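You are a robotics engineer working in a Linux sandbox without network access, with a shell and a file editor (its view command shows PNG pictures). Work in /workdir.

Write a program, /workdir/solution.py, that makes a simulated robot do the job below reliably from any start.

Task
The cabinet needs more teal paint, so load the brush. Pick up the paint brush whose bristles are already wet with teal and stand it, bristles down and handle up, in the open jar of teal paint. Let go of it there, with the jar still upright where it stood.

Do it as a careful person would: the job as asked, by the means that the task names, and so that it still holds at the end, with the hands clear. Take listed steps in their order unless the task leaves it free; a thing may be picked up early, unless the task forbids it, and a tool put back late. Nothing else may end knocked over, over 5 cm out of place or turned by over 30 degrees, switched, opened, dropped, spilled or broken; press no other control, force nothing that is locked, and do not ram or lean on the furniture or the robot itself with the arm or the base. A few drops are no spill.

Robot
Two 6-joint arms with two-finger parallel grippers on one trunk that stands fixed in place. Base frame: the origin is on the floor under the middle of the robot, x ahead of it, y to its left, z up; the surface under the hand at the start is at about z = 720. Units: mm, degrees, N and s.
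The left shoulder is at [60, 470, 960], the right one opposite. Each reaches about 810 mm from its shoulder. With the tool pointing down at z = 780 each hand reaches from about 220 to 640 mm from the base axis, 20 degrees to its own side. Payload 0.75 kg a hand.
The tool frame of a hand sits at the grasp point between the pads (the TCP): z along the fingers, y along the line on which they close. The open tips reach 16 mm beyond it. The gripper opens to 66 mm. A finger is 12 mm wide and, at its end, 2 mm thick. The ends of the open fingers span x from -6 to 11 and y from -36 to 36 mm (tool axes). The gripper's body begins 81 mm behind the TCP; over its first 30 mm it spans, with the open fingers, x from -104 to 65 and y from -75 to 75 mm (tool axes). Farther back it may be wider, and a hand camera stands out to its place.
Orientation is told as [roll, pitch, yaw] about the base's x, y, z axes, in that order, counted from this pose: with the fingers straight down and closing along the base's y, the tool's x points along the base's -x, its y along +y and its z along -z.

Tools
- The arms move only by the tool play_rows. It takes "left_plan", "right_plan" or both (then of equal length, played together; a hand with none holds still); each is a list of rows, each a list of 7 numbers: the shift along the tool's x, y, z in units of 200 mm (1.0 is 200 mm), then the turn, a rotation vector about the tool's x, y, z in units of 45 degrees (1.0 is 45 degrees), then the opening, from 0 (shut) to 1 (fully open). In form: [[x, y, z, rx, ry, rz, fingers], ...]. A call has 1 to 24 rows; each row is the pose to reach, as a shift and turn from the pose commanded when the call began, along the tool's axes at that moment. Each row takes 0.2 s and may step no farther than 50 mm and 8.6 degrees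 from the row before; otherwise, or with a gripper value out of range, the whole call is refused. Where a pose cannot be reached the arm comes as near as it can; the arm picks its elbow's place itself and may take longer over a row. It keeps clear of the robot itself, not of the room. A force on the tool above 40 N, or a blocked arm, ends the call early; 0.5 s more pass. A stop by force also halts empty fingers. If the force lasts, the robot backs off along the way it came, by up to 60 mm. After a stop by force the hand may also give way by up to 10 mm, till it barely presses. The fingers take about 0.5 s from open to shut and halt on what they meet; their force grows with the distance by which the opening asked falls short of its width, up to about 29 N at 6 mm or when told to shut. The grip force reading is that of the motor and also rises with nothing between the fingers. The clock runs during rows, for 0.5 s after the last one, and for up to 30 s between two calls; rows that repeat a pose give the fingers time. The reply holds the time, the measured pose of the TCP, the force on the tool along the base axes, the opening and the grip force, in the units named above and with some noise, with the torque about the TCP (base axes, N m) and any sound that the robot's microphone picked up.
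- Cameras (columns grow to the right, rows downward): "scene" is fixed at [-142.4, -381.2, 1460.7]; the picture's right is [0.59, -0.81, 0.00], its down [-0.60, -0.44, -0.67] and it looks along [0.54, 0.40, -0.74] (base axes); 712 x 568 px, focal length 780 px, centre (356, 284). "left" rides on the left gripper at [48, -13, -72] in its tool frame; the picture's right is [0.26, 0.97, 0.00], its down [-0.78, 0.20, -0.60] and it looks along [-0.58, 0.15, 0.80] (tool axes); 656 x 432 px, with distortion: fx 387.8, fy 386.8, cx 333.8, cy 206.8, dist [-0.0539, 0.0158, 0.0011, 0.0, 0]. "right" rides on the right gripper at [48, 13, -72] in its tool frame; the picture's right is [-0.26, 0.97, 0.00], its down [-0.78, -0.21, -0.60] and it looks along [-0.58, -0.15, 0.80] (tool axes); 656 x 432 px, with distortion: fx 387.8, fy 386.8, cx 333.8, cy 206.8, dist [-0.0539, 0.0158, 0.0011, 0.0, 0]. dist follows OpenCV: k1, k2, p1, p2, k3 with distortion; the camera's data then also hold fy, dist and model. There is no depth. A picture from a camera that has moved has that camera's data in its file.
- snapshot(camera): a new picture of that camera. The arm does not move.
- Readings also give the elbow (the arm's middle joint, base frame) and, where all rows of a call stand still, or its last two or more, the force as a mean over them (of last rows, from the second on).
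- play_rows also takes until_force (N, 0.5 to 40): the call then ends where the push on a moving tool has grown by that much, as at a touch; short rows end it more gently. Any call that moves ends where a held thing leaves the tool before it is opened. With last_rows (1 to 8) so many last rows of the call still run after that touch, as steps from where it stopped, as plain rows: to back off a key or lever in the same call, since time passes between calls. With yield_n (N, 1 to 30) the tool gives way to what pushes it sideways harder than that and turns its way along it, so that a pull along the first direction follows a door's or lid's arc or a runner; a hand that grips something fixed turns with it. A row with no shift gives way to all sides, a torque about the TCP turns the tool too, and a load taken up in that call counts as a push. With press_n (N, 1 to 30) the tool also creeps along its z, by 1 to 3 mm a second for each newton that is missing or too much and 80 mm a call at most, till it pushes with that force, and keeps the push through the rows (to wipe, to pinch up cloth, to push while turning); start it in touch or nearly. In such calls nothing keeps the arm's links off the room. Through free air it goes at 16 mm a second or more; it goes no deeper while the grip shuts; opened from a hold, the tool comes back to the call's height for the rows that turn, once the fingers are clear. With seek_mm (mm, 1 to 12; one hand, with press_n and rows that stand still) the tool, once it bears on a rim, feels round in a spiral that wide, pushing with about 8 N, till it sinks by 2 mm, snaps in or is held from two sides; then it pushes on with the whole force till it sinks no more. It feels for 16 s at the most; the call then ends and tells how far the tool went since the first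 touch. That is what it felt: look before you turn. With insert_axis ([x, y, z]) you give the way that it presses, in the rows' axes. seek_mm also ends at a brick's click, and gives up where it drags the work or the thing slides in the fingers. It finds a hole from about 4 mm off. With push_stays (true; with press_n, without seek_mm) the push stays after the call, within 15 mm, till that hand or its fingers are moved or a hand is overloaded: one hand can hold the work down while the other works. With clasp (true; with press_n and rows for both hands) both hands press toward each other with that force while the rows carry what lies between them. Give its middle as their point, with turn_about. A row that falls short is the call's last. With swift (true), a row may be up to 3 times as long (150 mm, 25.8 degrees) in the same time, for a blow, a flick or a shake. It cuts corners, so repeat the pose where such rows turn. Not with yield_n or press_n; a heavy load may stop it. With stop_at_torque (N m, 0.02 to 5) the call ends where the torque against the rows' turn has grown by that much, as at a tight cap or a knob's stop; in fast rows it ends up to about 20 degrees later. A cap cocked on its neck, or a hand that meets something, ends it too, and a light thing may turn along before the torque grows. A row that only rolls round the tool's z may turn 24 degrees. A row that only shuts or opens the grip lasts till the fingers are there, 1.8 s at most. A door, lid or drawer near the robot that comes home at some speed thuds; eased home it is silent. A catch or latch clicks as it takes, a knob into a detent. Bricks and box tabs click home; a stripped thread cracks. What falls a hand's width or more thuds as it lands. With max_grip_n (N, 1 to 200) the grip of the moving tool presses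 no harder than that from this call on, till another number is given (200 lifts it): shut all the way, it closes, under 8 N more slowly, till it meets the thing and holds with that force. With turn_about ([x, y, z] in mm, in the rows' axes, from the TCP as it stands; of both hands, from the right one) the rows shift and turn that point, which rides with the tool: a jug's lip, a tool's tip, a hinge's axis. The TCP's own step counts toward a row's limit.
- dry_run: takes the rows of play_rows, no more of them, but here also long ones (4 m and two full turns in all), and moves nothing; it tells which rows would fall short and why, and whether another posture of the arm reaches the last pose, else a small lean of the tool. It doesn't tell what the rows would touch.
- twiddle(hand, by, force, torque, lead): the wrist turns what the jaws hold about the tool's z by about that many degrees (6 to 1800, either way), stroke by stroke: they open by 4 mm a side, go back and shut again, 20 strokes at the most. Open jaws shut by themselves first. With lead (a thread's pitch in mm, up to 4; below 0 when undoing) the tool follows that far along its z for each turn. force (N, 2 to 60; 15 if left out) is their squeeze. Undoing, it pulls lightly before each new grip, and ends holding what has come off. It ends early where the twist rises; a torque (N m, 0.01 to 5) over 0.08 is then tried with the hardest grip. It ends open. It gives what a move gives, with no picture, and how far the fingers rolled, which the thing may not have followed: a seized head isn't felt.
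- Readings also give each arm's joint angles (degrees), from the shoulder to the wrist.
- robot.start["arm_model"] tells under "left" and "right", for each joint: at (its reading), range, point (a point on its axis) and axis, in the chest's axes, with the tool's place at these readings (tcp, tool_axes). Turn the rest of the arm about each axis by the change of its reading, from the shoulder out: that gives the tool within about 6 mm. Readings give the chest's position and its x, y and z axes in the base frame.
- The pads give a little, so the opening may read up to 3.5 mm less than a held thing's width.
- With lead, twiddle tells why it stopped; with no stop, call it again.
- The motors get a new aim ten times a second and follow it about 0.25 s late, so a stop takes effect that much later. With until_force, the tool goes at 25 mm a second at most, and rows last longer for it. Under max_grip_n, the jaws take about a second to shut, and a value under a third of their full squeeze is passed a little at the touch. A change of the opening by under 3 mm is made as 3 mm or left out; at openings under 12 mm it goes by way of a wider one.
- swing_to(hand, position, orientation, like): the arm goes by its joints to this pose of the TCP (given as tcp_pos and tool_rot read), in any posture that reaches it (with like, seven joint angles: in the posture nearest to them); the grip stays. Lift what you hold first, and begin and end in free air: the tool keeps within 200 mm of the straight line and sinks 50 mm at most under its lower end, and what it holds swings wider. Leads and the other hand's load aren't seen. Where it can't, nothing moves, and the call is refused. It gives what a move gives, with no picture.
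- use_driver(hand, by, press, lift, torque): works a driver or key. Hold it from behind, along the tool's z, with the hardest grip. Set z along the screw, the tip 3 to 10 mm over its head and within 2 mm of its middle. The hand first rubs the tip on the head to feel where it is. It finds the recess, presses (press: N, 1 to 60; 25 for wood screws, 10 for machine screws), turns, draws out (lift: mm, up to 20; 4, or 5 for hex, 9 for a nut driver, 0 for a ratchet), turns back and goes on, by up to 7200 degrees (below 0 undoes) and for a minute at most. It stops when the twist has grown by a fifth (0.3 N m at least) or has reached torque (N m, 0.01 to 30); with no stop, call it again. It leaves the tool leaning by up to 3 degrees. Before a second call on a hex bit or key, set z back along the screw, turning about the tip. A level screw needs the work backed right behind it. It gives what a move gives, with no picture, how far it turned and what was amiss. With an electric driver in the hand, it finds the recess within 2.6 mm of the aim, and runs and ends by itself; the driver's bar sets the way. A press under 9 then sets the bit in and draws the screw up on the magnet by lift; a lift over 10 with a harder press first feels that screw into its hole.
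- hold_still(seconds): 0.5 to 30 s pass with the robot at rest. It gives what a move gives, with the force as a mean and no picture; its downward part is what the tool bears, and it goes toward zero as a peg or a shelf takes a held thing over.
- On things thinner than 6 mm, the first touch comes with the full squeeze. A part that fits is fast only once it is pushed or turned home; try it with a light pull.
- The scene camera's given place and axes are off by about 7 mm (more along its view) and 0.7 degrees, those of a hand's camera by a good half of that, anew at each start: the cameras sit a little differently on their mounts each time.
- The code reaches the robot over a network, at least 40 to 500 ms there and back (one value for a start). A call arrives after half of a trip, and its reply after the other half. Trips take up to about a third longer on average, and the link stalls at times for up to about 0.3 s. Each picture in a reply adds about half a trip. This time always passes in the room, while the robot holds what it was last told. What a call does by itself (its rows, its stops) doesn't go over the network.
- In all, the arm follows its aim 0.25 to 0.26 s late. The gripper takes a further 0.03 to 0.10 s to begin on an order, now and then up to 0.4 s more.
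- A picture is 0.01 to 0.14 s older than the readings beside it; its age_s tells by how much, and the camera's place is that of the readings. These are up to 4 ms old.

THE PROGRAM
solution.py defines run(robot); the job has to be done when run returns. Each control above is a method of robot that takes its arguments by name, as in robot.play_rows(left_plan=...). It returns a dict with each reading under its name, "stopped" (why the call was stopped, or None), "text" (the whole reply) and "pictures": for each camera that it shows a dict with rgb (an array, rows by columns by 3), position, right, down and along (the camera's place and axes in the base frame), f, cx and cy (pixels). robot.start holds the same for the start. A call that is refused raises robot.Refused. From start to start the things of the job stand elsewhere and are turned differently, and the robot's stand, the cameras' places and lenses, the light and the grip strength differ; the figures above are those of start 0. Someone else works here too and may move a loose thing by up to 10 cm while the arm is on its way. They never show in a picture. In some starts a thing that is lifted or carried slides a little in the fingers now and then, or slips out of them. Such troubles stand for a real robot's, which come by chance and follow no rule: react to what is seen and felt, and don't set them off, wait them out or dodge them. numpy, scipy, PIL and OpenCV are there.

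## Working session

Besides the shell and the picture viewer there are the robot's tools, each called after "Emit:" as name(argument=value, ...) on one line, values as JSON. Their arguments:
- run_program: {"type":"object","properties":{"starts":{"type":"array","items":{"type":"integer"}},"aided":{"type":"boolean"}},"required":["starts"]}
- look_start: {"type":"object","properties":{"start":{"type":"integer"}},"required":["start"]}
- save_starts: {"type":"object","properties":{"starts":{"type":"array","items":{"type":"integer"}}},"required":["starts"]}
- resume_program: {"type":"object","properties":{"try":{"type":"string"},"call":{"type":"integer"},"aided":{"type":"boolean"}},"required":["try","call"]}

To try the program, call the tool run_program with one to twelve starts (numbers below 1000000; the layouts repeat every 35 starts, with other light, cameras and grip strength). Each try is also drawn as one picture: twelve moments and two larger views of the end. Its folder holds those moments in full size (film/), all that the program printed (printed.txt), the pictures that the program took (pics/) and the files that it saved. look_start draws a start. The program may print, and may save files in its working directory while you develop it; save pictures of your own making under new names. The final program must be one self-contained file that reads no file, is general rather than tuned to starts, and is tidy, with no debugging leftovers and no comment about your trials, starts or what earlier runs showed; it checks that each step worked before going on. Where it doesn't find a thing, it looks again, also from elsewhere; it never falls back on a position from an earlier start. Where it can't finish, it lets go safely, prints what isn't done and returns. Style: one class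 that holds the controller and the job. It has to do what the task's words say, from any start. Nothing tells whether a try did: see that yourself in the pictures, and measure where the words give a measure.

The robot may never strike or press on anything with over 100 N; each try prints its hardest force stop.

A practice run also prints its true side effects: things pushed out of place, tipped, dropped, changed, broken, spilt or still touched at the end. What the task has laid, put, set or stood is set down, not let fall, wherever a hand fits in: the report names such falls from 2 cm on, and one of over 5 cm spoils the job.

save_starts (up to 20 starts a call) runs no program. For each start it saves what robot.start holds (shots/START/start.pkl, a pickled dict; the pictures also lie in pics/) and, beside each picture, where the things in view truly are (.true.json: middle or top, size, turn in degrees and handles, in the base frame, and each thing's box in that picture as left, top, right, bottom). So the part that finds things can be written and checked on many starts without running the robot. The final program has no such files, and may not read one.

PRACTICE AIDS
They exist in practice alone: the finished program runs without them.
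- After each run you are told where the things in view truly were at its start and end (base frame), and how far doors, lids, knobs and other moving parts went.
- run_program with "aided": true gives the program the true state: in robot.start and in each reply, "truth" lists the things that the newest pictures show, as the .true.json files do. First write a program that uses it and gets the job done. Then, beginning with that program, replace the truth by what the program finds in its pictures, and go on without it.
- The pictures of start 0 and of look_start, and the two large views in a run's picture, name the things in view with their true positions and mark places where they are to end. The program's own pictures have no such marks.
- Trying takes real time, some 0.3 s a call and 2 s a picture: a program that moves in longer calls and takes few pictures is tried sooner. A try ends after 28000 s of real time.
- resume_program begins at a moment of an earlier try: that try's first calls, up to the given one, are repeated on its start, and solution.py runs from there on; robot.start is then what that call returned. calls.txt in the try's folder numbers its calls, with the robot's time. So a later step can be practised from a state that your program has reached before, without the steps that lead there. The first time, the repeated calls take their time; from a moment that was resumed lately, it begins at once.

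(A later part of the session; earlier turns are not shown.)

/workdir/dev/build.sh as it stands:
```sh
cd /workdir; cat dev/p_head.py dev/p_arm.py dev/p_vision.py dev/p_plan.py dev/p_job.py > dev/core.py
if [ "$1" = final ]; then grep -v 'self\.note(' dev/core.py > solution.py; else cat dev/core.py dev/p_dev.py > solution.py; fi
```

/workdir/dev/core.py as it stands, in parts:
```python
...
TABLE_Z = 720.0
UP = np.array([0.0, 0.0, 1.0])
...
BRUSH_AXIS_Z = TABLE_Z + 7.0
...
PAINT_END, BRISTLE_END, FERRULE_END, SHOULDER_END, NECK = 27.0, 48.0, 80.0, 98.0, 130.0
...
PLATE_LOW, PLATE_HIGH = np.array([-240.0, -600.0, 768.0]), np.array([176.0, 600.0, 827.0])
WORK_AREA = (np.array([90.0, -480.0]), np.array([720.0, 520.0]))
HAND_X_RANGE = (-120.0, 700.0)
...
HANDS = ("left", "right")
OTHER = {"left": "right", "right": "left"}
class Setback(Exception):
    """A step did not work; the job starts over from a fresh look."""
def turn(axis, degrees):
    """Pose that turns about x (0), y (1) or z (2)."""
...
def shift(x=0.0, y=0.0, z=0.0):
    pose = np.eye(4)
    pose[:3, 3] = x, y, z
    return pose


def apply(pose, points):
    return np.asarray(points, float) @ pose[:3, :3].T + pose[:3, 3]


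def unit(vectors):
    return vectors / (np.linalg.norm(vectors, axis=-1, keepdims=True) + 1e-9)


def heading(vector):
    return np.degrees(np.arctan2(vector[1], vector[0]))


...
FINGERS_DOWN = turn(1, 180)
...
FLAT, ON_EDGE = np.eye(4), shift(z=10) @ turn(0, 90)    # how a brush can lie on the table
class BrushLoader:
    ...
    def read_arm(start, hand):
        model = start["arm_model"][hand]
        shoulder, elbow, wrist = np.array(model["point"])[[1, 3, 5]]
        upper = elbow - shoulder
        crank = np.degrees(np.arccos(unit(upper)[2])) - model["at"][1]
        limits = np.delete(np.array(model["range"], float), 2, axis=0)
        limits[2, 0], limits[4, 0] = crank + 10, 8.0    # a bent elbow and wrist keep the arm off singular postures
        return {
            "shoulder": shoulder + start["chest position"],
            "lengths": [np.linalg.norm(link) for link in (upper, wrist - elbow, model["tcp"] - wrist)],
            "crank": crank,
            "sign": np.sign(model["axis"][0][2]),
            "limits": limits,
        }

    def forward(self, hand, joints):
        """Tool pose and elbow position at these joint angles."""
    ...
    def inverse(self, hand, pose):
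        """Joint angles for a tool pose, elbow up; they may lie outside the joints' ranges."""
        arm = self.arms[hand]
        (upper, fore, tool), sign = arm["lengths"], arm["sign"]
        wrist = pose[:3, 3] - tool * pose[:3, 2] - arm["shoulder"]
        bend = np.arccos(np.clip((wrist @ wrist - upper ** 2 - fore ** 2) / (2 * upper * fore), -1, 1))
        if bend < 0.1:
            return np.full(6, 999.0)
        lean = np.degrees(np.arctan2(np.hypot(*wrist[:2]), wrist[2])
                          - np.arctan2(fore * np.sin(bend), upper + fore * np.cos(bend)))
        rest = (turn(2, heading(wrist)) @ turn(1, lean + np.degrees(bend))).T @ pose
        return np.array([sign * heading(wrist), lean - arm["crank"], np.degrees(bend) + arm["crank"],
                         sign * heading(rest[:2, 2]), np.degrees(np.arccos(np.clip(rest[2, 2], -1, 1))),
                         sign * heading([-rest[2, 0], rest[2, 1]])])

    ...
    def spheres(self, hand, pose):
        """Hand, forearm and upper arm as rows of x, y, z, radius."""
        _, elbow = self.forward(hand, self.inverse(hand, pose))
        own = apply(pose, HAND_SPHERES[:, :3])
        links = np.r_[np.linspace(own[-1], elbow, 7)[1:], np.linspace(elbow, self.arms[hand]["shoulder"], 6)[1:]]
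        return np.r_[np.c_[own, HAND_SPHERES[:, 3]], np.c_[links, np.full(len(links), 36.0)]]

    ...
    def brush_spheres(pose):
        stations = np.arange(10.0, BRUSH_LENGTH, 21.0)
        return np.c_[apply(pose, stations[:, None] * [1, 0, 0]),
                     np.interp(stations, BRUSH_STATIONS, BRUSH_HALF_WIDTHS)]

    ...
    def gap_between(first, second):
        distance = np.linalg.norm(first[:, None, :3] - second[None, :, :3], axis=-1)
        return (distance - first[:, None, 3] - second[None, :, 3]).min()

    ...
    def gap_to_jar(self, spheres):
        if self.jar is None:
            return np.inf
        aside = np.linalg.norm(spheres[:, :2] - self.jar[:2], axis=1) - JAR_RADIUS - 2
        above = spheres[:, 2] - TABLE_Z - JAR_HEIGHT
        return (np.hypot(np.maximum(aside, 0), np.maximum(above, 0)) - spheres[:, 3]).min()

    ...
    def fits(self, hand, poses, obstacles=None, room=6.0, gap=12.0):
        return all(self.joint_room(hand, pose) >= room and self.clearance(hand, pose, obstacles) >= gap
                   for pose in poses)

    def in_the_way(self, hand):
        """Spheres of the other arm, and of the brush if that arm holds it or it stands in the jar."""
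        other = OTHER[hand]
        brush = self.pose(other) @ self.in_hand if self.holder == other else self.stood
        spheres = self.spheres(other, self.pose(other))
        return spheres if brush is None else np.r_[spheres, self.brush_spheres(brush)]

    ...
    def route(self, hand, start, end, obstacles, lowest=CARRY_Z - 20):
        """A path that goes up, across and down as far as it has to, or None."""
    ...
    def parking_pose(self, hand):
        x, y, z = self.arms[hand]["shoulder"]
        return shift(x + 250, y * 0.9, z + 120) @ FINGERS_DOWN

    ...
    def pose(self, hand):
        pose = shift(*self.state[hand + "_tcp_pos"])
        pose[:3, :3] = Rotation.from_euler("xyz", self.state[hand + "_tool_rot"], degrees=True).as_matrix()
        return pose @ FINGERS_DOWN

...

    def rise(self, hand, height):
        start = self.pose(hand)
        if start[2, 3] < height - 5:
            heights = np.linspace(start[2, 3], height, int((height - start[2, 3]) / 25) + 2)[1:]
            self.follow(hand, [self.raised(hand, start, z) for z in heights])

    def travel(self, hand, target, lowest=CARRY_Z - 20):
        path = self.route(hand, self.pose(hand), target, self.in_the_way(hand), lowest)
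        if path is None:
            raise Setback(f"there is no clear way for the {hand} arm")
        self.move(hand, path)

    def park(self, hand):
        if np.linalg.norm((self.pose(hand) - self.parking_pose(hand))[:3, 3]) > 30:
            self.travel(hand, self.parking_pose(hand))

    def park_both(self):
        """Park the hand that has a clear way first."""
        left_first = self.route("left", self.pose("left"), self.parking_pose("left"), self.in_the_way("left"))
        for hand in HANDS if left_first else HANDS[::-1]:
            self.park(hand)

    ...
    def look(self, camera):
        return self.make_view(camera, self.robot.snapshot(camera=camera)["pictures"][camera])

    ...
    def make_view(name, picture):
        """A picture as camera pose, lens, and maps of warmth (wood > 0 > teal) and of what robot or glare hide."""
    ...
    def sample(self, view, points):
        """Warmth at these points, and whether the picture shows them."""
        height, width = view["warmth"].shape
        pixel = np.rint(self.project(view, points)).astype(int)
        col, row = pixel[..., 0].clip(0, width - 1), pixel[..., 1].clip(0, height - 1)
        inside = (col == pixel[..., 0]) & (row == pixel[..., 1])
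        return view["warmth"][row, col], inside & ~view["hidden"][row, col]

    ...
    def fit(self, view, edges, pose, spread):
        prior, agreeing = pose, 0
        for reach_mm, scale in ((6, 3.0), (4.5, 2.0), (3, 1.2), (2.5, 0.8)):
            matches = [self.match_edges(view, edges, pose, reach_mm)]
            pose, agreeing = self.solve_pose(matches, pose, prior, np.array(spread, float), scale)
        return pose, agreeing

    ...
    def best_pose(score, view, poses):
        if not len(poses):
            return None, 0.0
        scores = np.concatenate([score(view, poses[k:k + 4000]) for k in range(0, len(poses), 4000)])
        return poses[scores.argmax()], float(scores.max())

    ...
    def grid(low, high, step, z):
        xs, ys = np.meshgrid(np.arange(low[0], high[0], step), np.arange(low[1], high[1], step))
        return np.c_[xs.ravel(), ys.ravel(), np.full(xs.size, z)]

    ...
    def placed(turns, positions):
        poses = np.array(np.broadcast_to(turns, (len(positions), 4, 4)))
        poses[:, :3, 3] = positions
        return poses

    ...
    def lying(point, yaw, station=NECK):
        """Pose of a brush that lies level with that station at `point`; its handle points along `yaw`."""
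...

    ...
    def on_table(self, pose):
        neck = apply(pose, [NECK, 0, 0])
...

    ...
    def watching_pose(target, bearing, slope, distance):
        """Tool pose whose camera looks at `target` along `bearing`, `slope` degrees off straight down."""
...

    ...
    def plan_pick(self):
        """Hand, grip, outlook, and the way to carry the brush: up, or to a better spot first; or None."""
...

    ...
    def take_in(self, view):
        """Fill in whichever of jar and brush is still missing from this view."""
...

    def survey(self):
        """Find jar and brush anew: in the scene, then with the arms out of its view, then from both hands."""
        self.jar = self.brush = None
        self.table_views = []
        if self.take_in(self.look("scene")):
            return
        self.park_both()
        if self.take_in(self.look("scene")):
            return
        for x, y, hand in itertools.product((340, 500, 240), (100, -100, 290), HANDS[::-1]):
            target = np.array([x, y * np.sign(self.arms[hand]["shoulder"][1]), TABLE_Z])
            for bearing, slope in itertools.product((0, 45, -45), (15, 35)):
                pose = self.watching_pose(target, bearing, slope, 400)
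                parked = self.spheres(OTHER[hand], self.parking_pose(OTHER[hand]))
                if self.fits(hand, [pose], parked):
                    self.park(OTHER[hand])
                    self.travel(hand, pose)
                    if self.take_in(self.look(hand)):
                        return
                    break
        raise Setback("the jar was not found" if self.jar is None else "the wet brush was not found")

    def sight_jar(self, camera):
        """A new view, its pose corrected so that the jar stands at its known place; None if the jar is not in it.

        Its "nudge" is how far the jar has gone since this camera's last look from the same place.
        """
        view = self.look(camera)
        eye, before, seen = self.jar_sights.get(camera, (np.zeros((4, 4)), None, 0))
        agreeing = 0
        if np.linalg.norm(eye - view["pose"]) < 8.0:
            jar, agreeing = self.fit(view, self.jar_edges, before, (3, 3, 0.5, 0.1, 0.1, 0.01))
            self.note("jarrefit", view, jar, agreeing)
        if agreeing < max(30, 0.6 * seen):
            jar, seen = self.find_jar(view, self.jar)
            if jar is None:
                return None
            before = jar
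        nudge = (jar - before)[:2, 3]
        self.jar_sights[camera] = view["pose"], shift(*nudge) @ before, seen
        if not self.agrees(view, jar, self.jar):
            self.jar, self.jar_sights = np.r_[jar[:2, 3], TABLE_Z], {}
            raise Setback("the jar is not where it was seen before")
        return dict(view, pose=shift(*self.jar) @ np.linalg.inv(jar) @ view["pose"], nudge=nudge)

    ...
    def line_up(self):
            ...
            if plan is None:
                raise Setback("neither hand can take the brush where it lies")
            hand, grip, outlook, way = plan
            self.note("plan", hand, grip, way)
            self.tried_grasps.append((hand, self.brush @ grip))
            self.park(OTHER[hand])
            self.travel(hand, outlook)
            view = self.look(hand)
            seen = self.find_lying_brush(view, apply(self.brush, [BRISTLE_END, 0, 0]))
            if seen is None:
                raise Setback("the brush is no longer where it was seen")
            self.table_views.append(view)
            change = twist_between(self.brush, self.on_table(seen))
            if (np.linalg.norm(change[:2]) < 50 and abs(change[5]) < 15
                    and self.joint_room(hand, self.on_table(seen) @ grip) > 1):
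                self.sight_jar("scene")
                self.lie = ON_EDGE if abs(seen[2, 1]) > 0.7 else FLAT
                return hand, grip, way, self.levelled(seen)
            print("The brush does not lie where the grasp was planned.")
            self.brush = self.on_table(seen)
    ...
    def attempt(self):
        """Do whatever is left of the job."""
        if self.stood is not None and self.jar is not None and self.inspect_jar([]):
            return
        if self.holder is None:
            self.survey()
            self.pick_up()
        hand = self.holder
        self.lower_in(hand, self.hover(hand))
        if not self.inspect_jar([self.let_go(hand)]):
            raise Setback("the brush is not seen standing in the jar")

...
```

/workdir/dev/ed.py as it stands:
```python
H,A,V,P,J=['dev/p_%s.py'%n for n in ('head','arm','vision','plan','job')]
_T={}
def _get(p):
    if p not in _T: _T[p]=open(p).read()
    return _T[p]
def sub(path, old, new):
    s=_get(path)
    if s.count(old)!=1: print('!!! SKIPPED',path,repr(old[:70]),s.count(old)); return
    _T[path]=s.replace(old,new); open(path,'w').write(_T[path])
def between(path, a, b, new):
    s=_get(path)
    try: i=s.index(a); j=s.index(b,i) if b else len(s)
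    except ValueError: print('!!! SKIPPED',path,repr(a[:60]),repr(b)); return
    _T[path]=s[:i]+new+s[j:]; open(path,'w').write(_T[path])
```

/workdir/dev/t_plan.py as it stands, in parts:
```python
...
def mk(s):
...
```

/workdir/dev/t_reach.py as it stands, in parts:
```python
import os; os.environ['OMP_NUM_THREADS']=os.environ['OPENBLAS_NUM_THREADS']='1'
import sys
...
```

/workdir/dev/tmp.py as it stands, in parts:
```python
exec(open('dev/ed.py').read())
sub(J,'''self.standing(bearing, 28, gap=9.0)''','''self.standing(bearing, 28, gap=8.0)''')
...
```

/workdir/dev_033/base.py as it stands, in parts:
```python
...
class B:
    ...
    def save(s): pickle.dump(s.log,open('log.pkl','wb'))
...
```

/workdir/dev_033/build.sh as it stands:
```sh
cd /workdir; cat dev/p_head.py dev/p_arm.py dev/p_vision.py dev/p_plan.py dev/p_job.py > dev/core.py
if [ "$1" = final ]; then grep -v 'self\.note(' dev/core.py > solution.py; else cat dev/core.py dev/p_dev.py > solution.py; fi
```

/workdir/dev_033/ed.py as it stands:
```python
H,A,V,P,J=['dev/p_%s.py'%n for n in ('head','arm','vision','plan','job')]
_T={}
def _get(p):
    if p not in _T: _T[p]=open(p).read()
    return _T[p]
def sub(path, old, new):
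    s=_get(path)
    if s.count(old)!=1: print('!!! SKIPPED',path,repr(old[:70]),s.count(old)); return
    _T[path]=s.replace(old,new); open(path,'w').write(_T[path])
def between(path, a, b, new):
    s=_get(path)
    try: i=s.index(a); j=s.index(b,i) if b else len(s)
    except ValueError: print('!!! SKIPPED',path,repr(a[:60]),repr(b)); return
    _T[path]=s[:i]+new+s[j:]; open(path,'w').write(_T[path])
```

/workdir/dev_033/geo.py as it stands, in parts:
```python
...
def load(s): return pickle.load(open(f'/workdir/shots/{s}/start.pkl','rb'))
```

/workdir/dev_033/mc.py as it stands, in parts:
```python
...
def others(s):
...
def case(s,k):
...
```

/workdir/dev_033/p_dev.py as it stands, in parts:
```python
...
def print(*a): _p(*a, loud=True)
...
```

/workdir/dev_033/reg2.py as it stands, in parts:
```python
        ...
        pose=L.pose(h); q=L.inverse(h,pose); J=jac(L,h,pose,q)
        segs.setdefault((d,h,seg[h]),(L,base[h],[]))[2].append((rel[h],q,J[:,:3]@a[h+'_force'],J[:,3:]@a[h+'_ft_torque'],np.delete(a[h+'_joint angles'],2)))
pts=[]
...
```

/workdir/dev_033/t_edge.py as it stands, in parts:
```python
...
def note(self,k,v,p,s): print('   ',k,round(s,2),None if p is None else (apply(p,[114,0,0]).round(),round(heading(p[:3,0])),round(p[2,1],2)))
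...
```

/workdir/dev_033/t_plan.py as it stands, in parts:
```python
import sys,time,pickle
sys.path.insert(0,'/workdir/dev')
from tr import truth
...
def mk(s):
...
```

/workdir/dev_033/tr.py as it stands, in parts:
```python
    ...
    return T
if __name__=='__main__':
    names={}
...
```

```bash
cd /workdir && cat > /tmp/e.py <<'E'
exec(open('dev/ed.py').read())
sub(A, '''        crank = np.degrees(np.arccos(unit(upper)[2])) - model["at"][1]
''', '''        crank = heading([upper[2], upper @ np.cross(model["axis"][1], UP)]) - model["at"][1]
''')
sub(A, '''        bend = np.arccos(np.clip((wrist @ wrist - upper ** 2 - fore ** 2) / (2 * upper * fore), -1, 1))
        if bend < 0.1:
            return np.full(6, 999.0)
''', '''        if np.linalg.norm(wrist) > upper + fore + 2:
            return np.full(6, 999.0)
        bend = np.arccos(np.clip((wrist @ wrist - upper ** 2 - fore ** 2) / (2 * upper * fore), -1, 1))
''')
sub(A, '''    def rise(self, hand, height):
''', '''    def bend_elbow(self, hand):
        """Draw an outstretched arm in by its joints, as straight moves do not tell which way the elbow gives."""
        joints = np.delete(self.state[hand + "_joint angles"], 2)
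        bend = joints[2] - self.arms[hand]["crank"]
        if bend > 12:
            return
        joints += (25 - bend) * np.array([0, -0.5, 1, 0, -0.5, 0])
        pose = self.forward(hand, joints)[0]
        orientation = Rotation.from_matrix((pose @ FINGERS_DOWN)[:3, :3]).as_euler("xyz", degrees=True)
        try:
            self.state = self.robot.swing_to(hand=hand, position=pose[:3, 3].tolist(),
                                             orientation=orientation.tolist(), like=np.insert(joints, 2, 0).tolist())
        except self.robot.Refused as refusal:
            print(f"The {hand} arm stays outstretched ({refusal}).")

    def rise(self, hand, height):
''')
sub(J, '''        """Do whatever is left of the job."""
''', '''        """Do whatever is left of the job."""
        for hand in HANDS:
            self.bend_elbow(hand)
''')
E
python3 /tmp/e.py && sh dev/build.sh && awk 'length > 120' dev/core.py | grep -v note; cat dev/tr.py | head; cat > dev/t_start.py <<'E'
import os; os.environ['OMP_NUM_THREADS']=os.environ['OPENBLAS_NUM_THREADS']='1'
import sys,glob
sys.path.insert(0,'/workdir/dev')
from t_plan import *
from multiprocessing import Pool
def put(v,h,p):
    v.state=dict(v.state); v.state[h+'_tcp_pos']=p[:3,3]; v.state[h+'_tool_rot']=Rotation.from_matrix((p@FINGERS_DOWN)[:3,:3]).as_euler('xyz',degrees=True)
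def one(s):
    try: v=mk(s)
    except KeyError: return s,'no truth'
    err=max(np.abs(v.inverse(h,v.pose(h))-np.delete(v.state[h+'_joint angles'],2)).max() for h in HANDS)
    ok=[bool(v.route(h,v.pose(h),v.parking_pose(h),v.in_the_way(h))) for h in HANDS]
    v.is_free=lambda b:True
    p=v.plan_pick()
    if not p: return s,'NONE'
    h,g,o,way=p; put(v,OTHER[h],v.parking_pose(OTHER[h]))
    go=bool(v.route(h,v.pose(h),o,v.in_the_way(h)))
    return (s,round(err,1),ok,go,h,'shunt' if way[-1][2,3]<820 else 'direct') if err>1.5 or not all(ok) or not go or way[-1][2,3]<820 else None
if __name__=='__main__':
    ss=sorted(int(d[6:]) for d in glob.glob('shots/*'))
    with Pool(2) as p:
        for r in p.map(one,ss,1):
            if r: print(r)
    print(len(ss),'checked')
E
python3 dev/t_start.py
```

```text
import json,pickle
def truth(s):
    T={}
    for c in ['scene','left','right']:
        for t in json.load(open(f'shots/{s}/pics/000_{c}.true.json'))['things']:
            T.setdefault(t['name'],dict(t,cams=[]))['cams'].append(c)
    return T
if __name__=='__main__':
    names={}
    for s in range(35):
(26, np.float64(0.1), [True, True], True, 'left', 'shunt')
(33, np.float64(0.1), [True, True], True, 'left', 'shunt')
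(3826, np.float64(1.7), [True, True], True, 'right', 'direct')
(5031, np.float64(0.1), [True, True], True, 'left', 'shunt')
(5191, np.float64(2.0), [True, True], True, 'right', 'direct')
76 checked
```

Emit:
run_program(starts=[3826,5191,5086,5024,5059], aided=true)

```text
start 3826: the program ran to its end; ended at 123 s after 82 calls; force stops 0; side effects: none; picture: runs/045_start3826/film.png
truly, at the start (base frame, mm): wet paint brush middle [426.0, -104.0, 727.0], turned -165.0 degrees; teal paint jar middle [358.0, -286.0, 764.0], turned 23.0 degrees; black rag middle [520.0, -457.0, 734.0], its own corners [[545.0, -451.0, 721.0], [551.0, -396.0, 721.0], [443.0, -424.0, 721.0], [524.0, -555.0, 721.0]], 42% lying open; coral paint jar middle [509.0, -639.0, 754.0], turned -50.0 degrees; used stir stick middle [490.0, 221.0, 722.0], turned -85.0 degrees; teal paint jar lid middle [525.0, -284.0, 727.0], turned -90.0 degrees; pink rag middle [606.0, -498.0, 734.0], its own corners [[602.0, -523.0, 721.0], [548.0, -535.0, 721.0], [566.0, -424.0, 721.0], [704.0, -493.0, 721.0]], 42% lying open
truly, at the end (base frame, mm): wet paint brush middle [366.0, -259.0, 838.0], turned -104.0 degrees; teal paint jar middle [358.0, -286.0, 764.0], turned 23.0 degrees; black rag middle [520.0, -457.0, 734.0], its own corners [[545.0, -451.0, 721.0], [551.0, -396.0, 721.0], [443.0, -424.0, 721.0], [524.0, -555.0, 721.0]], 42% lying open; teal paint jar lid middle [525.0, -284.0, 727.0], turned -90.0 degrees; coral paint jar middle [509.0, -639.0, 754.0], turned -50.0 degrees
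truly, parts that move: mirror door turns from 0 (shut) to 120 (open) degrees: 0 at the start, 0 to 0 on the way, 0 at the end
Setback: the brush is not under the hand.
Done: the brush stands in the jar.

start 5191: the program ran to its end; ended at 94 s after 74 calls; force stops 0; side effects: none; picture: runs/045_start5191/film.png
truly, at the start (base frame, mm): wet paint brush middle [426.0, -104.0, 727.0], turned -165.0 degrees; teal paint jar middle [358.0, -286.0, 764.0], turned 23.0 degrees; teal paint jar lid middle [525.0, -284.0, 727.0], turned -90.0 degrees; black rag middle [520.0, -457.0, 734.0], its own corners [[545.0, -451.0, 721.0], [551.0, -396.0, 721.0], [443.0, -424.0, 721.0], [524.0, -555.0, 721.0]], 42% lying open; used stir stick middle [490.0, 221.0, 722.0], turned -85.0 degrees; pink rag middle [606.0, -498.0, 734.0], its own corners [[602.0, -523.0, 721.0], [548.0, -535.0, 721.0], [566.0, -424.0, 721.0], [704.0, -493.0, 721.0]], 42% lying open; coral paint jar middle [509.0, -639.0, 754.0], turned -50.0 degrees
truly, at the end (base frame, mm): wet paint brush middle [370.0, -256.0, 837.0], turned -111.0 degrees; teal paint jar middle [358.0, -285.0, 764.0], turned 22.0 degrees; black rag middle [520.0, -457.0, 734.0], its own corners [[545.0, -451.0, 721.0], [551.0, -396.0, 721.0], [443.0, -424.0, 721.0], [524.0, -555.0, 721.0]], 42% lying open; teal paint jar lid middle [525.0, -284.0, 727.0], turned -90.0 degrees; coral paint jar middle [509.0, -639.0, 754.0], turned -50.0 degrees
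Done: the brush stands in the jar.

start 5086: the program ran to its end; ended at 116 s after 65 calls; force stops 0; side effects: none; picture: runs/045_start5086/film.png
truly, at the start (base frame, mm): wet paint brush middle [426.0, -104.0, 727.0], turned -165.0 degrees; teal paint jar middle [358.0, -286.0, 764.0], turned 23.0 degrees; black rag middle [520.0, -457.0, 734.0], its own corners [[545.0, -451.0, 721.0], [551.0, -396.0, 721.0], [443.0, -424.0, 721.0], [524.0, -555.0, 721.0]], 42% lying open; used stir stick middle [490.0, 221.0, 722.0], turned -85.0 degrees; teal paint jar lid middle [525.0, -284.0, 727.0], turned -90.0 degrees
truly, at the end (base frame, mm): wet paint brush middle [362.0, -254.0, 837.0], turned -97.0 degrees; teal paint jar middle [358.0, -286.0, 764.0], turned 23.0 degrees; black rag middle [520.0, -457.0, 734.0], its own corners [[545.0, -451.0, 721.0], [551.0, -396.0, 721.0], [443.0, -424.0, 721.0], [524.0, -555.0, 721.0]], 42% lying open; teal paint jar lid middle [525.0, -284.0, 727.0], turned -90.0 degrees; coral paint jar middle [509.0, -639.0, 754.0], turned -50.0 degrees
Done: the brush stands in the jar.

start 5024: the program ran to its end; ended at 288 s after 114 calls; force stops 0; side effects: brush was dragged, not carried; picture: runs/045_start5024/film.png
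truly, at the start (base frame, mm): wet paint brush middle [278.0, -16.0, 727.0], turned -136.0 degrees; teal paint jar middle [296.0, -251.0, 764.0], turned -140.0 degrees; black rag middle [470.0, -457.0, 734.0], its own corners [[495.0, -451.0, 721.0], [501.0, -396.0, 721.0], [393.0, -424.0, 721.0], [474.0, -555.0, 721.0]], 42% lying open; teal paint jar lid middle [475.0, -235.0, 727.0], turned -90.0 degrees; used stir stick middle [440.0, 270.0, 722.0], turned -85.0 degrees
truly, at the end (base frame, mm): wet paint brush middle [232.0, 38.0, 727.0], turned -155.0 degrees; teal paint jar middle [296.0, -251.0, 764.0], turned -140.0 degrees; black rag middle [470.0, -457.0, 734.0], its own corners [[495.0, -451.0, 721.0], [501.0, -396.0, 721.0], [393.0, -424.0, 721.0], [474.0, -555.0, 721.0]], 42% lying open; coral paint jar middle [459.0, -639.0, 754.0], turned -50.0 degrees; teal paint jar lid middle [475.0, -235.0, 727.0], turned -90.0 degrees; pink rag middle [556.0, -498.0, 734.0], its own corners [[552.0, -523.0, 721.0], [498.0, -535.0, 721.0], [516.0, -424.0, 721.0], [654.0, -493.0, 721.0]], 42% lying open
Setback: the brush is not under the hand.
Setback: the brush is no longer where it was seen.
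Setback: the brush is no longer where it was seen.
Setback: the brush is no longer where it was seen.
Setback: the brush is no longer where it was seen.
Setback: the brush is no longer where it was seen.
Setback: the brush is no longer where it was seen.
Setback: the brush is no longer where it was seen.
Setback: the brush is no longer where it was seen.
Setback: the brush is no longer where it was seen.
Setback: the brush is no longer where it was seen.
Setback: the brush is no longer where it was seen.
Setback: the brush is no longer where it was seen.
Setback: the brush is no longer where it was seen.
Not done: the brush is not seen standing in the jar.

start 5059: the program ran to its end; ended at 188 s after 104 calls; force stops 0; side effects: none; picture: runs/045_start5059/film.png
truly, at the start (base frame, mm): wet paint brush middle [278.0, -16.0, 727.0], turned -136.0 degrees; teal paint jar middle [296.0, -251.0, 764.0], turned -140.0 degrees; black rag middle [470.0, -457.0, 734.0], its own corners [[495.0, -451.0, 721.0], [501.0, -396.0, 721.0], [393.0, -424.0, 721.0], [474.0, -555.0, 721.0]], 42% lying open; teal paint jar lid middle [475.0, -235.0, 727.0], turned -90.0 degrees; pink rag middle [556.0, -498.0, 734.0], its own corners [[552.0, -523.0, 721.0], [498.0, -535.0, 721.0], [516.0, -424.0, 721.0], [654.0, -493.0, 721.0]], 42% lying open; used stir stick middle [440.0, 270.0, 722.0], turned -85.0 degrees; coral paint jar middle [459.0, -639.0, 754.0], turned -50.0 degrees
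truly, at the end (base frame, mm): wet paint brush middle [313.0, -295.0, 824.0], turned 111.0 degrees; teal paint jar middle [299.0, -258.0, 764.0], turned -144.0 degrees; black rag middle [470.0, -457.0, 734.0], its own corners [[495.0, -451.0, 721.0], [501.0, -396.0, 721.0], [393.0, -424.0, 721.0], [474.0, -555.0, 721.0]], 42% lying open; used stir stick middle [440.0, 270.0, 722.0], turned -85.0 degrees; coral paint jar middle [459.0, -639.0, 754.0], turned -50.0 degrees; teal paint jar lid middle [475.0, -235.0, 727.0], turned -90.0 degrees; pink rag middle [556.0, -498.0, 734.0], its own corners [[552.0, -523.0, 721.0], [498.0, -535.0, 721.0], [516.0, -424.0, 721.0], [654.0, -493.0, 721.0]], 42% lying open
The brush does not lie where the grasp was planned.
Setback: the brush is not under the hand.
Setback: the brush is no longer where it was seen.
Setback: the brush is no longer where it was seen.
Done: the brush stands in the jar.
```

```bash
cd /workdir && grep -v " mv " runs/045_start5024/log.txt | grep -v TRUE | cut -c1-170 | sed -n 14,50p; grep PLAN runs/045_start5024/log.txt | cut -c1-80;  grep "PLAN\|Setback" runs/045_start5059/log.txt | cut -c1-150; ls runs/045_start5024/pics | grep png | tr '\n' ' '
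```

```text
    jar scene#5 0.84 
    jarfit scene#5 73.00 [ 305.7 -250.3  730.5]
    brush scene#5 0.59 
    brushfit scene#5 93.00 [257.2  43.2 731. ]
26.5 PLAN right station 135 tilt 10 roll 8 side 0 to [304.   7. 985.] jar [ 305.7 -250.3  720. ] neck [257.2  43.2 727. ] yaw 24
    brush right#6 0.02 [175.6 121.3 741. ]
    brush right#6 0.02 [145.7 -28.8 699. ]
Setback: the brush is no longer where it was seen.
    jar scene#7 0.84 
    jarfit scene#7 71.00 [ 305.8 -250.   730.9]
    brush scene#7 0.58 
    brushfit scene#7 94.00 [256.9  43.2 730.3]
44.0 PLAN right station 135 tilt 10 roll 8 side 0 to [304.   7. 985.] jar [ 305.8 -250.   720. ] neck [256.9  43.2 727. ] yaw 24
    brush right#8 0.07 [130.5  42.5 713. ]
    brush right#8 0.07 [134.8  33.1 713. ]
Setback: the brush is no longer where it was seen.
    jar scene#9 0.84 
    jarfit scene#9 72.00 [ 305.9 -250.   731. ]
    brush scene#9 0.59 
    brushfit scene#9 94.00 [257.4  43.3 731.3]
61.0 PLAN left station 136 tilt 15 roll 0 side 0 to [307. -11. 737.] jar [ 305.9 -250.   720. ] neck [257.4  43.3 727. ] yaw 24
    brush left#10 0.08 [115.1  19.7 713. ]
    brush left#10 0.11 [134.2 -39.4 699. ]
Setback: the brush is no longer where it was seen.
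    jar scene#11 0.84 
    jarfit scene#11 71.00 [ 305.8 -249.9  730.9]
    brush scene#11 0.57 
    brushfit scene#11 96.00 [257.1  43.2 730.7]
78.7 PLAN left station 136 tilt 15 roll 0 side 0 to [307. -11. 737.] jar [ 305.8 -249.9  720. ] neck [257.1  43.2 727. ] yaw 24
    brush left#12 0.07 [115.   13.1 713. ]
    brush left#12 0.06 [115.  26. 727.]
Setback: the brush is no longer where it was seen.
    jar scene#13 0.84 
    jarfit scene#13 72.00 [ 305.9 -250.   731.1]
    brush scene#13 0.60 
    brushfit scene#13 90.00 [255.2  43.1 726.9]
97.2 PLAN left station 134 tilt 28 roll -0 side 1 to [305. -13. 739.] jar [ 305.9 -250.   720. ] neck [255.2  43.1 727. ] yaw 24
0.0 PLAN right station 136 tilt 15 roll 0 side 0 to [286. -35. 985.] jar [ 305.8
26.5 PLAN right station 135 tilt 10 roll 8 side 0 to [304.   7. 985.] jar [ 305.
44.0 PLAN right station 135 tilt 10 roll 8 side 0 to [304.   7. 985.] jar [ 305.
61.0 PLAN left station 136 tilt 15 roll 0 side 0 to [307. -11. 737.] jar [ 305.9
78.7 PLAN left station 136 tilt 15 roll 0 side 0 to [307. -11. 737.] jar [ 305.8
97.2 PLAN left station 134 tilt 28 roll -0 side 1 to [305. -13. 739.] jar [ 305.
121.1 PLAN left station 134 tilt 28 roll -0 side 1 to [307. -13. 739.] jar [ 305
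145.4 PLAN right station 130 tilt 10 roll -8 side 1 to [300.   6. 985.] jar [ 30
167.3 PLAN left station 132 tilt -0 roll 0 side 0 to [307. -14. 736.] jar [ 305.
185.7 PLAN left station 93 tilt 28 roll -0 side 1 to [308. -54. 739.] jar [ 305.
208.4 PLAN left station 132 tilt -0 roll 0 side 0 to [307. -14. 736.] jar [ 305.
226.7 PLAN right station 132 tilt -0 roll 0 side 0 to [307. -14. 736.] jar [ 305
245.0 PLAN right station 132 tilt -0 roll 0 side 0 to [307. -14. 736.] jar [ 306
264.0 PLAN left station 93 tilt 28 roll -0 side 1 to [310. -54. 739.] jar [ 305.
1.3 PLAN right station 137 tilt 20 roll 0 side 0 to [287. -39. 985.] jar [ 292.2 -264.3  720. ] neck [279.2  -9.1 727. ] yaw 41
13.7 PLAN right station 131 tilt 15 roll -0 side 1 to [285. -34. 985.] jar [ 292.2 -264.3  720. ] neck [301.   -4.6 727. ] yaw 43
Setback: the brush is not under the hand.
46.8 PLAN right station 138 tilt 25 roll 0 side 0 to [303. -91. 985.] jar [ 291.4 -263.7  720. ] neck [231.7 -96.5 727. ] yaw 45
Setback: the brush is no longer where it was seen.
62.4 PLAN right station 138 tilt 25 roll 0 side 0 to [303. -91. 985.] jar [ 291.3 -263.7  720. ] neck [231.7 -96.7 727. ] yaw 45
Setback: the brush is no longer where it was seen.
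78.0 PLAN right station 133 tilt 25 roll -0 side 1 to [300. -94. 985.] jar [ 291.4 -263.7  720. ] neck [231.8 -96.7 727. ] yaw 45
000_left.png 000_right.png 000_scene.png 001_scene.png 005_right.png 006_scene.png 008_right.png 010_right.png 017_scene.png 020_right.png 026_scene.png 029_right.png 035_scene.png 038_left.png 044_scene.png 047_left.png 053_scene.png 057_left.png 065_scene.png 069_left.png 077_scene.png 081_right.png 088_scene.png 090_left.png 096_scene.png 100_left.png 107_scene.png 109_left.png 115_scene.png 117_right.png 123_scene.png 125_right.png 131_scene.png 134_left.png 
```

```bash
cd /workdir && python3 -c "
from PIL import Image
d='runs/045_start5024/pics/'
ims=[Image.open(d+n+'.png').convert('RGB').resize((440,290)) for n in ['017_scene','020_right','038_left','057_left','081_right','117_right']]
W,H=ims[0].size
o=Image.new('RGB',(3*W,2*H))
for i,m in enumerate(ims): o.paste(m,((i%3)*W,(i//3)*H))
o.save('/tmp/v.png')
"
```

```text
(no output)
```

View /tmp/v.png

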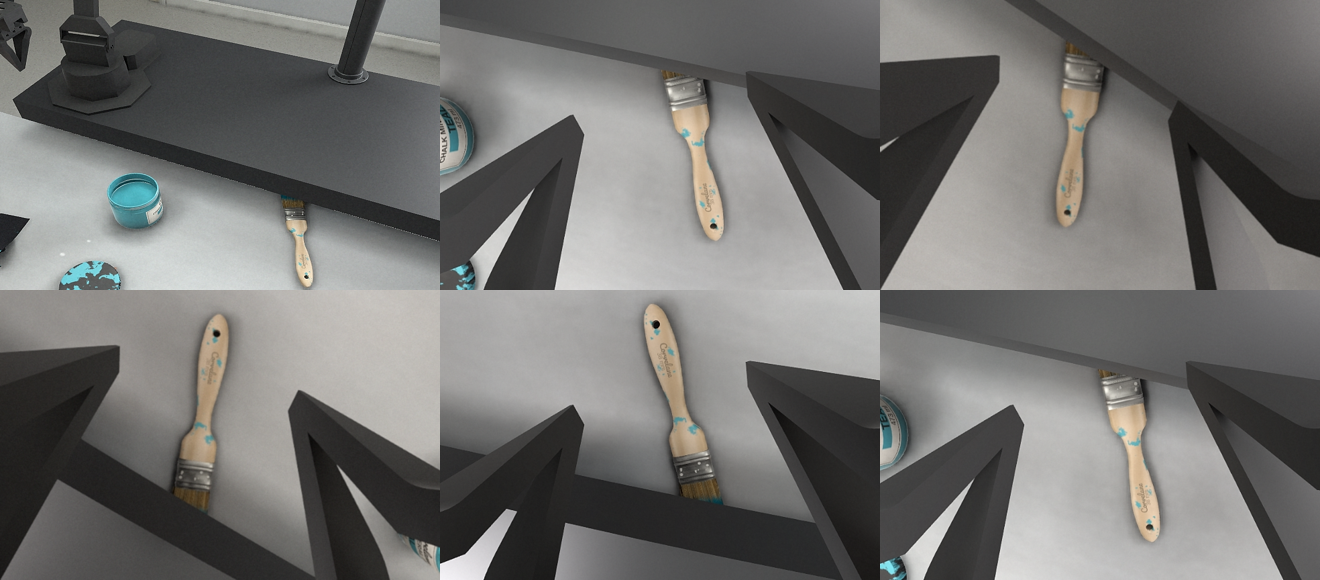

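```bash
cd /workdir && sed -n '/def find_lying_brush/,$p' dev/p_vision.py; sed -n '/def take_in/,/def sight_jar/p' dev/p_job.py | head -5; cp -r dev dev_045
```

```text
    def find_lying_brush(self, view, near=None, within=150.0):
        """Pose of the wet brush on the table as this view has it, or None."""
        low, high = WORK_AREA if near is None else (near[:2] - within, near[:2] + within)
        levels = np.arange(-2, 3) * view["height_error"]
        spots = np.concatenate([self.grid(low, high, 5.0, BRUSH_AXIS_Z + level) for level in levels])
        warmth, seen = self.sample(view, spots)
        spots = spots[seen & (warmth > 0.06)]
        poses = []
        for yaw in range(0, 360, 4):
            turned = turn(2, yaw)
            tips = spots - (PAINT_END + BRISTLE_END) / 2 * turned[:3, 0]
            warmth, seen = self.sample(view, tips + PAINT_END / 2 * turned[:3, 0])
            poses.append(self.placed(turned, tips[seen & (warmth < -0.08)]))
        for lie, least_score in ((FLAT, 0.45), (ON_EDGE, 0.6 if near is None else 0.3)):
            pose = self.confirm_lying_brush(view, shift(z=-lie[2, 3]) @ np.concatenate(poses) @ lie, least_score, 45)
            if pose is not None:
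                return pose
        return None

    def confirm_lying_brush(self, view, poses, least_score, least_edges):
        pose, score = self.best_pose(self.brush_score, view, poses)
        self.note("brush", view, pose, score)
        if score < least_score:
            return None
        height, tilt = view["height_error"], view["angle_error"]
        pose, agreeing = self.fit(view, self.brush_edges, pose, (30, 30, height, tilt, tilt, 10))
        self.note("brushfit", view, pose, agreeing)
        return pose if agreeing >= least_edges else None

    def take_in(self, view):
        """Fill in whichever of jar and brush is still missing from this view."""
        self.table_views = self.table_views[-3:] + [view]
        if self.jar is None:
            jar, _ = self.find_jar(view)
```

```bash
cd /workdir && cat > /tmp/e.py <<'E'
exec(open('dev/ed.py').read())
between(V, "    def find_lying_brush(", None, '''    def warm_spots(self, view, near, least_warmth):
        """Points at about the height of a lying brush where the picture shows wood or bristles."""
        low, high = WORK_AREA if near is None else (near[:2] - 150, near[:2] + 150)
        levels = np.arange(-2, 3) * view["height_error"]
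        spots = np.concatenate([self.grid(low, high, 5.0, BRUSH_AXIS_Z + level) for level in levels])
        warmth, seen = self.sample(view, spots)
        return spots[seen & (warmth > least_warmth)]

    def find_lying_brush(self, view, near=None):
        """Pose of the wet brush on the table as this view has it, or None."""
        spots, poses = self.warm_spots(view, near, 0.06), []
        for yaw in range(0, 360, 4):
            turned = turn(2, yaw)
            tips = spots - (PAINT_END + BRISTLE_END) / 2 * turned[:3, 0]
            warmth, seen = self.sample(view, tips + PAINT_END / 2 * turned[:3, 0])
            poses.append(self.placed(turned, tips[seen & (warmth < -0.08)]))
        for lie, least_score in ((FLAT, 0.45), (ON_EDGE, 0.6 if near is None else 0.3)):
            pose = self.confirm_lying_brush(view, shift(z=-lie[2, 3]) @ np.concatenate(poses) @ lie, least_score, 45)
            if pose is not None:
                return pose
        return None

    def find_tucked_brush(self, view, near=None):
        """Pose of a brush whose tips the base plate hides, found by its handle; or None."""
        spots, poses = self.warm_spots(view, near, 0.04), []
        for yaw in range(-88, 89, 4):
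            turned = turn(2, yaw)
            tips = spots - NECK * turned[:3, 0]
            on_handle = self.sample(view, spots + 55 * turned[:3, 0])[0] > 0.03
            poses.append(self.placed(turned, tips[on_handle & (tips[:, 0] < PLATE_HIGH[0] + PLATE_MARGIN)]))
        return self.confirm_lying_brush(view, np.concatenate(poses), 0.28, 45)

    @staticmethod
    def plate_mask(view):
        """The colourless pixels that may show the base plate and not the table."""
        rows, cols = np.indices(view["warmth"].shape)
        flat = (np.dstack([cols, rows]) - view["centre"]) / view["focal"]
        rays, eye = flat @ view["pose"][:3, :2].T + view["pose"][:3, 2], view["pose"][:3, 3]
        run = rays[..., 0] / np.maximum(-rays[..., 2], 0.01)
        ahead = np.minimum(*(eye[0] + run * max(eye[2] - corner[2], 0) for corner in (PLATE_LOW, PLATE_HIGH)))
        return (ahead < PLATE_HIGH[0] + PLATE_MARGIN) & (np.abs(view["warmth"]) < 0.03)

    def confirm_lying_brush(self, view, poses, least_score, least_edges):
        """The best of these poses fitted to the picture, or None if it does not look enough like the brush."""
        view = dict(view, hidden=view["hidden"] | self.plate_mask(view))
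        pose, score = self.best_pose(self.brush_score, view, poses)
        self.note("brush", view, pose, score)
        if score < least_score:
            return None
        height, tilt = view["height_error"], view["angle_error"]
        pose, agreeing = self.fit(view, self.brush_edges, pose, (30, 30, height, tilt, tilt, 10))
        self.note("brushfit", view, pose, agreeing)
        return pose if agreeing >= least_edges else None

''')
sub(H, "WORK_AREA = (", "PLATE_MARGIN = 25.0    # how far off a camera may have the plate's edge\nWORK_AREA = (")
between(J, "    def survey(self):", "    def sight_jar(", '''    def overviews(self):
        """Views of the table: the scene, the same with the arms out of its way, then from both hands."""
        yield self.look("scene")
        self.park_both()
        yield self.look("scene")
        for x, y, hand in itertools.product((340, 500, 240), (100, -100, 290), HANDS[::-1]):
            target = np.array([x, y * np.sign(self.arms[hand]["shoulder"][1]), TABLE_Z])
            for bearing, slope in itertools.product((0, 45, -45), (15, 35)):
                pose = self.watching_pose(target, bearing, slope, 400)
                parked = self.spheres(OTHER[hand], self.parking_pose(OTHER[hand]))
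                if self.fits(hand, [pose], parked):
                    self.park(OTHER[hand])
                    self.travel(hand, pose)
                    yield self.look(hand)
                    break

    def survey(self):
        """Find jar and brush anew; only if no view shows the wet tips may they lie under the base plate."""
        self.jar = self.brush = None
        self.table_views, views = [], []
        for view in self.overviews():
            views.append(view)
            if self.take_in(view):
                return
        if self.jar is None:
            raise Setback("the jar was not found")
        for view in views:
            brush = self.find_tucked_brush(view)
            if brush is not None:
                self.brush, self.stood, self.table_views = self.on_table(brush), None, [view]
                return
        raise Setback("the wet brush was not found")

''')
sub(J, '''            seen = self.find_lying_brush(view, apply(self.brush, [BRISTLE_END, 0, 0]))
''', '''            seen = self.find_lying_brush(view, apply(self.brush, [BRISTLE_END, 0, 0]))
            if seen is None:
                seen = self.find_tucked_brush(view, apply(self.brush, [NECK, 0, 0]))
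''')
E
python3 /tmp/e.py && sh dev/build.sh && awk 'length > 120' dev/core.py | grep -v note; cat > dev/t_tuck.py <<'E'
import os; os.environ['OMP_NUM_THREADS']=os.environ['OPENBLAS_NUM_THREADS']='1'
import sys,glob
sys.path.insert(0,'/workdir/dev')
from t_plan import *
from multiprocessing import Pool
np.set_printoptions(precision=0,suppress=True)
def desc(b): return '-' if b is None else '%d,%d,%d y%d'%(*apply(b,[114,0,0]),heading(b[:3,0]))
def one(s):
    try: v=mk(s)
    except KeyError: return []
    out=[]; true=apply(v.brush,[114,0,0])
    for c,p in v.robot.start['pictures'].items():
        log=[]; v.note=lambda k,a,b,x: log.append(round(float(x),2))
        view=v.make_view(c,p); b=v.find_lying_brush(view); l1=list(log); log.clear(); t=v.find_tucked_brush(view)
        bad=lambda b: b is not None and np.linalg.norm((apply(b,[114,0,0])-true)[:2])>55
        out.append((s,c,b is not None,bad(b),bad(t),l1,list(log),desc(t)))
    return out
if __name__=='__main__':
  if sys.argv[1:]:
    v=mk(19); pics,_=pickle.load(open(f'runs/{sys.argv[1]}/log.pkl','rb'))
    for i,(c,p) in enumerate(pics[5:int(sys.argv[2])],5):
        log=[]; v.note=lambda k,a,b,x: log.append(round(float(x),2))
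        view=v.make_view(c,p); t0=time.time(); print(i,c,desc(v.find_lying_brush(view)),'|',desc(v.find_tucked_brush(view)),log,round(time.time()-t0,1))
  else:
    with Pool(2) as p: res=sum(p.map(one,sorted(int(d[6:]) for d in glob.glob('shots/*')),1),[])
    print('found',sum(r[2] for r in res),'of',len(res),'wrong',[r for r in res if r[3] or r[4]])
    print('least found scores',sorted(r[5][0] for r in res if r[2])[:12]); print('top tucked',sorted([(r[6],r[0],r[1],r[7]) for r in res])[-8:])
E
python3 dev/t_tuck.py 045_start5024 20; python3 dev/t_tuck.py 045_start5059 13;  python3 dev/t_tuck.py
```

```text
5 scene 242,36,731 y24 | 245,36,736 y24 [0.59, 93.0, 0.86, 98.0] 0.3
6 right - | 246,38,723 y23 [0.08, 0.08, 0.61, 68.0] 0.2
7 scene 242,36,730 y24 | 245,36,736 y24 [0.58, 94.0, 0.86, 99.0] 0.3
8 right - | 246,38,723 y23 [0.08, 0.08, 0.6, 69.0] 0.2
9 scene 242,36,731 y24 | 245,37,736 y24 [0.59, 94.0, 0.87, 97.0] 0.3
10 left - | 232,31,726 y29 [0.08, 0.11, 0.57, 66.0] 0.2
11 scene 242,36,730 y24 | 245,36,736 y24 [0.57, 96.0, 0.86, 98.0] 0.3
12 left - | 232,31,726 y29 [0.08, 0.09, 0.57, 67.0] 0.2
13 scene 240,36,726 y24 | 245,36,736 y24 [0.6, 90.0, 0.86, 98.0] 0.3
14 left - | 232,29,727 y27 [0.1, 0.11, 0.66, 76.0] 0.2
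15 scene 242,36,731 y24 | 244,36,733 y24 [0.61, 94.0, 0.86, 96.0] 0.3
16 left - | 233,28,727 y27 [0.1, 0.1, 0.64, 79.0] 0.2
17 scene 248,37,741 y24 | 246,37,737 y24 [0.57, 95.0, 0.86, 97.0] 0.3
18 right 227,46,699 y29 | 236,50,727 y24 [0.52, 46.0, 0.75, 78.0] 0.2
19 scene 242,36,731 y24 | 245,37,736 y24 [0.58, 96.0, 0.88, 98.0] 0.3
5 right 231,-94,721 y46 | 231,-94,721 y46 [0.75, 83.0, 0.79, 83.0] 0.4
6 scene 220,-107,734 y44 | 217,-104,730 y44 [0.97, 102.0, 0.95, 96.0] 0.4
7 right - | 240,-99,726 y46 [0.32, 0.46, 0.79, 85.0] 0.2
8 scene 220,-107,734 y44 | 217,-104,731 y44 [0.97, 102.0, 0.95, 95.0] 0.4
9 right - | 239,-99,726 y46 [0.38, 0.45, 0.74, 88.0] 0.2
10 scene 220,-107,734 y44 | 217,-104,730 y44 [0.97, 102.0, 0.96, 94.0] 0.4
11 right 233,-88,729 y47 | 233,-88,729 y47 [0.87, 86.0, 0.95, 82.0] 0.3
12 scene 220,-107,734 y44 | 217,-104,730 y44 [0.95, 100.0, 0.95, 98.0] 0.4
found 106 of 228 wrong []
least found scores [0.67, 0.73, 0.75, 0.77, 0.79, 0.8, 0.81, 0.81, 0.82, 0.83, 0.84, 0.85]
top tucked [([0.89, 80.0], 7, 'scene', '323,76,738 y9'), ([0.94, 89.0], 5024, 'scene', '288,-17,732 y43'), ([0.96, 101.0], 5094, 'scene', '272,-22,722 y43'), ([0.99, 92.0], 5164, 'scene', '273,-26,720 y40'), ([1.0, 78.0], 5199, 'scene', '285,-12,731 y42'), ([1.0, 102.0], 5059, 'scene', '270,-24,732 y41'), ([1.0, 105.0], 19, 'scene', '272,-18,741 y43'), ([1.0, 108.0], 5129, 'scene', '278,-19,729 y43')]
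```

```bash
cd /workdir && cat > /tmp/e.py <<'E'
exec(open('dev/ed.py').read())
sub(J, '''            seen = self.find_lying_brush(view, apply(self.brush, [BRISTLE_END, 0, 0]))
            if seen is None:
                seen = self.find_tucked_brush(view, apply(self.brush, [NECK, 0, 0]))
''', '''            seen = self.find_tucked_brush(view, apply(self.brush, [NECK, 0, 0]))
            if seen is None:
                seen = self.find_lying_brush(view, apply(self.brush, [BRISTLE_END, 0, 0]))
''')
E
python3 /tmp/e.py && sh dev/build.sh && cat > dev/mc2.py <<'E'
from mc import *
def case2(s,k):
    v=case(s,0); rng=np.random.default_rng(s*1000+k); ob=others(s); c=apply(v.brush,[114,0,0])
    for _ in range(300):
        mv=rng.uniform(45,100)*turn(2,rng.uniform(0,360))[:3,0]
        b=v.lying(c+mv,heading(v.brush[:3,0])+rng.uniform(-20,20),114); sp=v.brush_spheres(b)
        if v.gap_to_jar(sp)>12 and v.gap_between(sp,ob)>8 and (c+mv)[0]>205 and ((c+mv)[0]<240 or sp[:,0].min()<140):
            v.brush=b; return v
def one2(a):
    v=case2(*a)
    if v is None: return None
    t=time.time(); p=v.plan_pick(); r='NONE'
    if p: h,g,o,way=p; r=('shunt' if way[-1][2,3]<820 else 'direct')+f' {h[0]} st {g[0,3]:.0f} tilt {np.degrees(np.arcsin(-g[0,2])):.0f} roll {np.degrees(np.arcsin(g[2,1])):.0f}'
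    return a,r,round(time.time()-t),apply(v.brush,[114,0,0])[:2].round(),round(heading(v.brush[:3,0])),v.jar[:2].round()
if __name__=='__main__':
    with Pool(2) as p: res=[r for r in p.map(one2,[(s,k) for s in range(35) for k in range(4)],1) if r]
    from collections import Counter
    print(Counter(r[1].split()[0] for r in res),'max time',max(r[2] for r in res))
    for r in res:
        if r[1]=='NONE': print(*r)
    print(sorted((int(r[3][0]),r[4]) for r in res if r[1]!='NONE')[:25])
E
cd /workdir && PYTHONPATH=dev timeout 560 python3 dev/mc2.py
```

```text
Traceback (most recent call last):
  File "/workdir/dev/mc2.py", line 1, in <module>
    from mc import *
  File "/workdir/dev/mc.py", line 4, in <module>
    from t_plan import *
  File "/workdir/dev/t_plan.py", line 4, in <module>
    exec(open('/workdir/dev/core.py').read())
    ~~~~^^^^^^^^^^^^^^^^^^^^^^^^^^^^^^^^^^^^^
  File "<string>", line 10, in <module>
ModuleNotFoundError: No module named 'cv2'
```

```bash
cd /workdir && timeout 570 python3 dev/mc2.py
```

```text
Counter({'shunt': 45, 'direct': 17, 'NONE': 2}) max time 2
(12, 2) NONE 0 [212. 195.] -96 [258. -71.]
(26, 3) NONE 0 [211. 203.] 94 [307. -43.]
[(208, 154), (211, 59), (214, -104), (215, -173), (215, 157), (217, -45), (218, -121), (218, -107), (218, 96), (222, 88), (222, 146), (222, 149), (222, 171), (223, -37), (223, 76), (225, 46), (226, -109), (226, -80), (228, 9), (228, 83), (228, 133), (229, -75), (229, -54), (229, -51), (229, 30)]
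```

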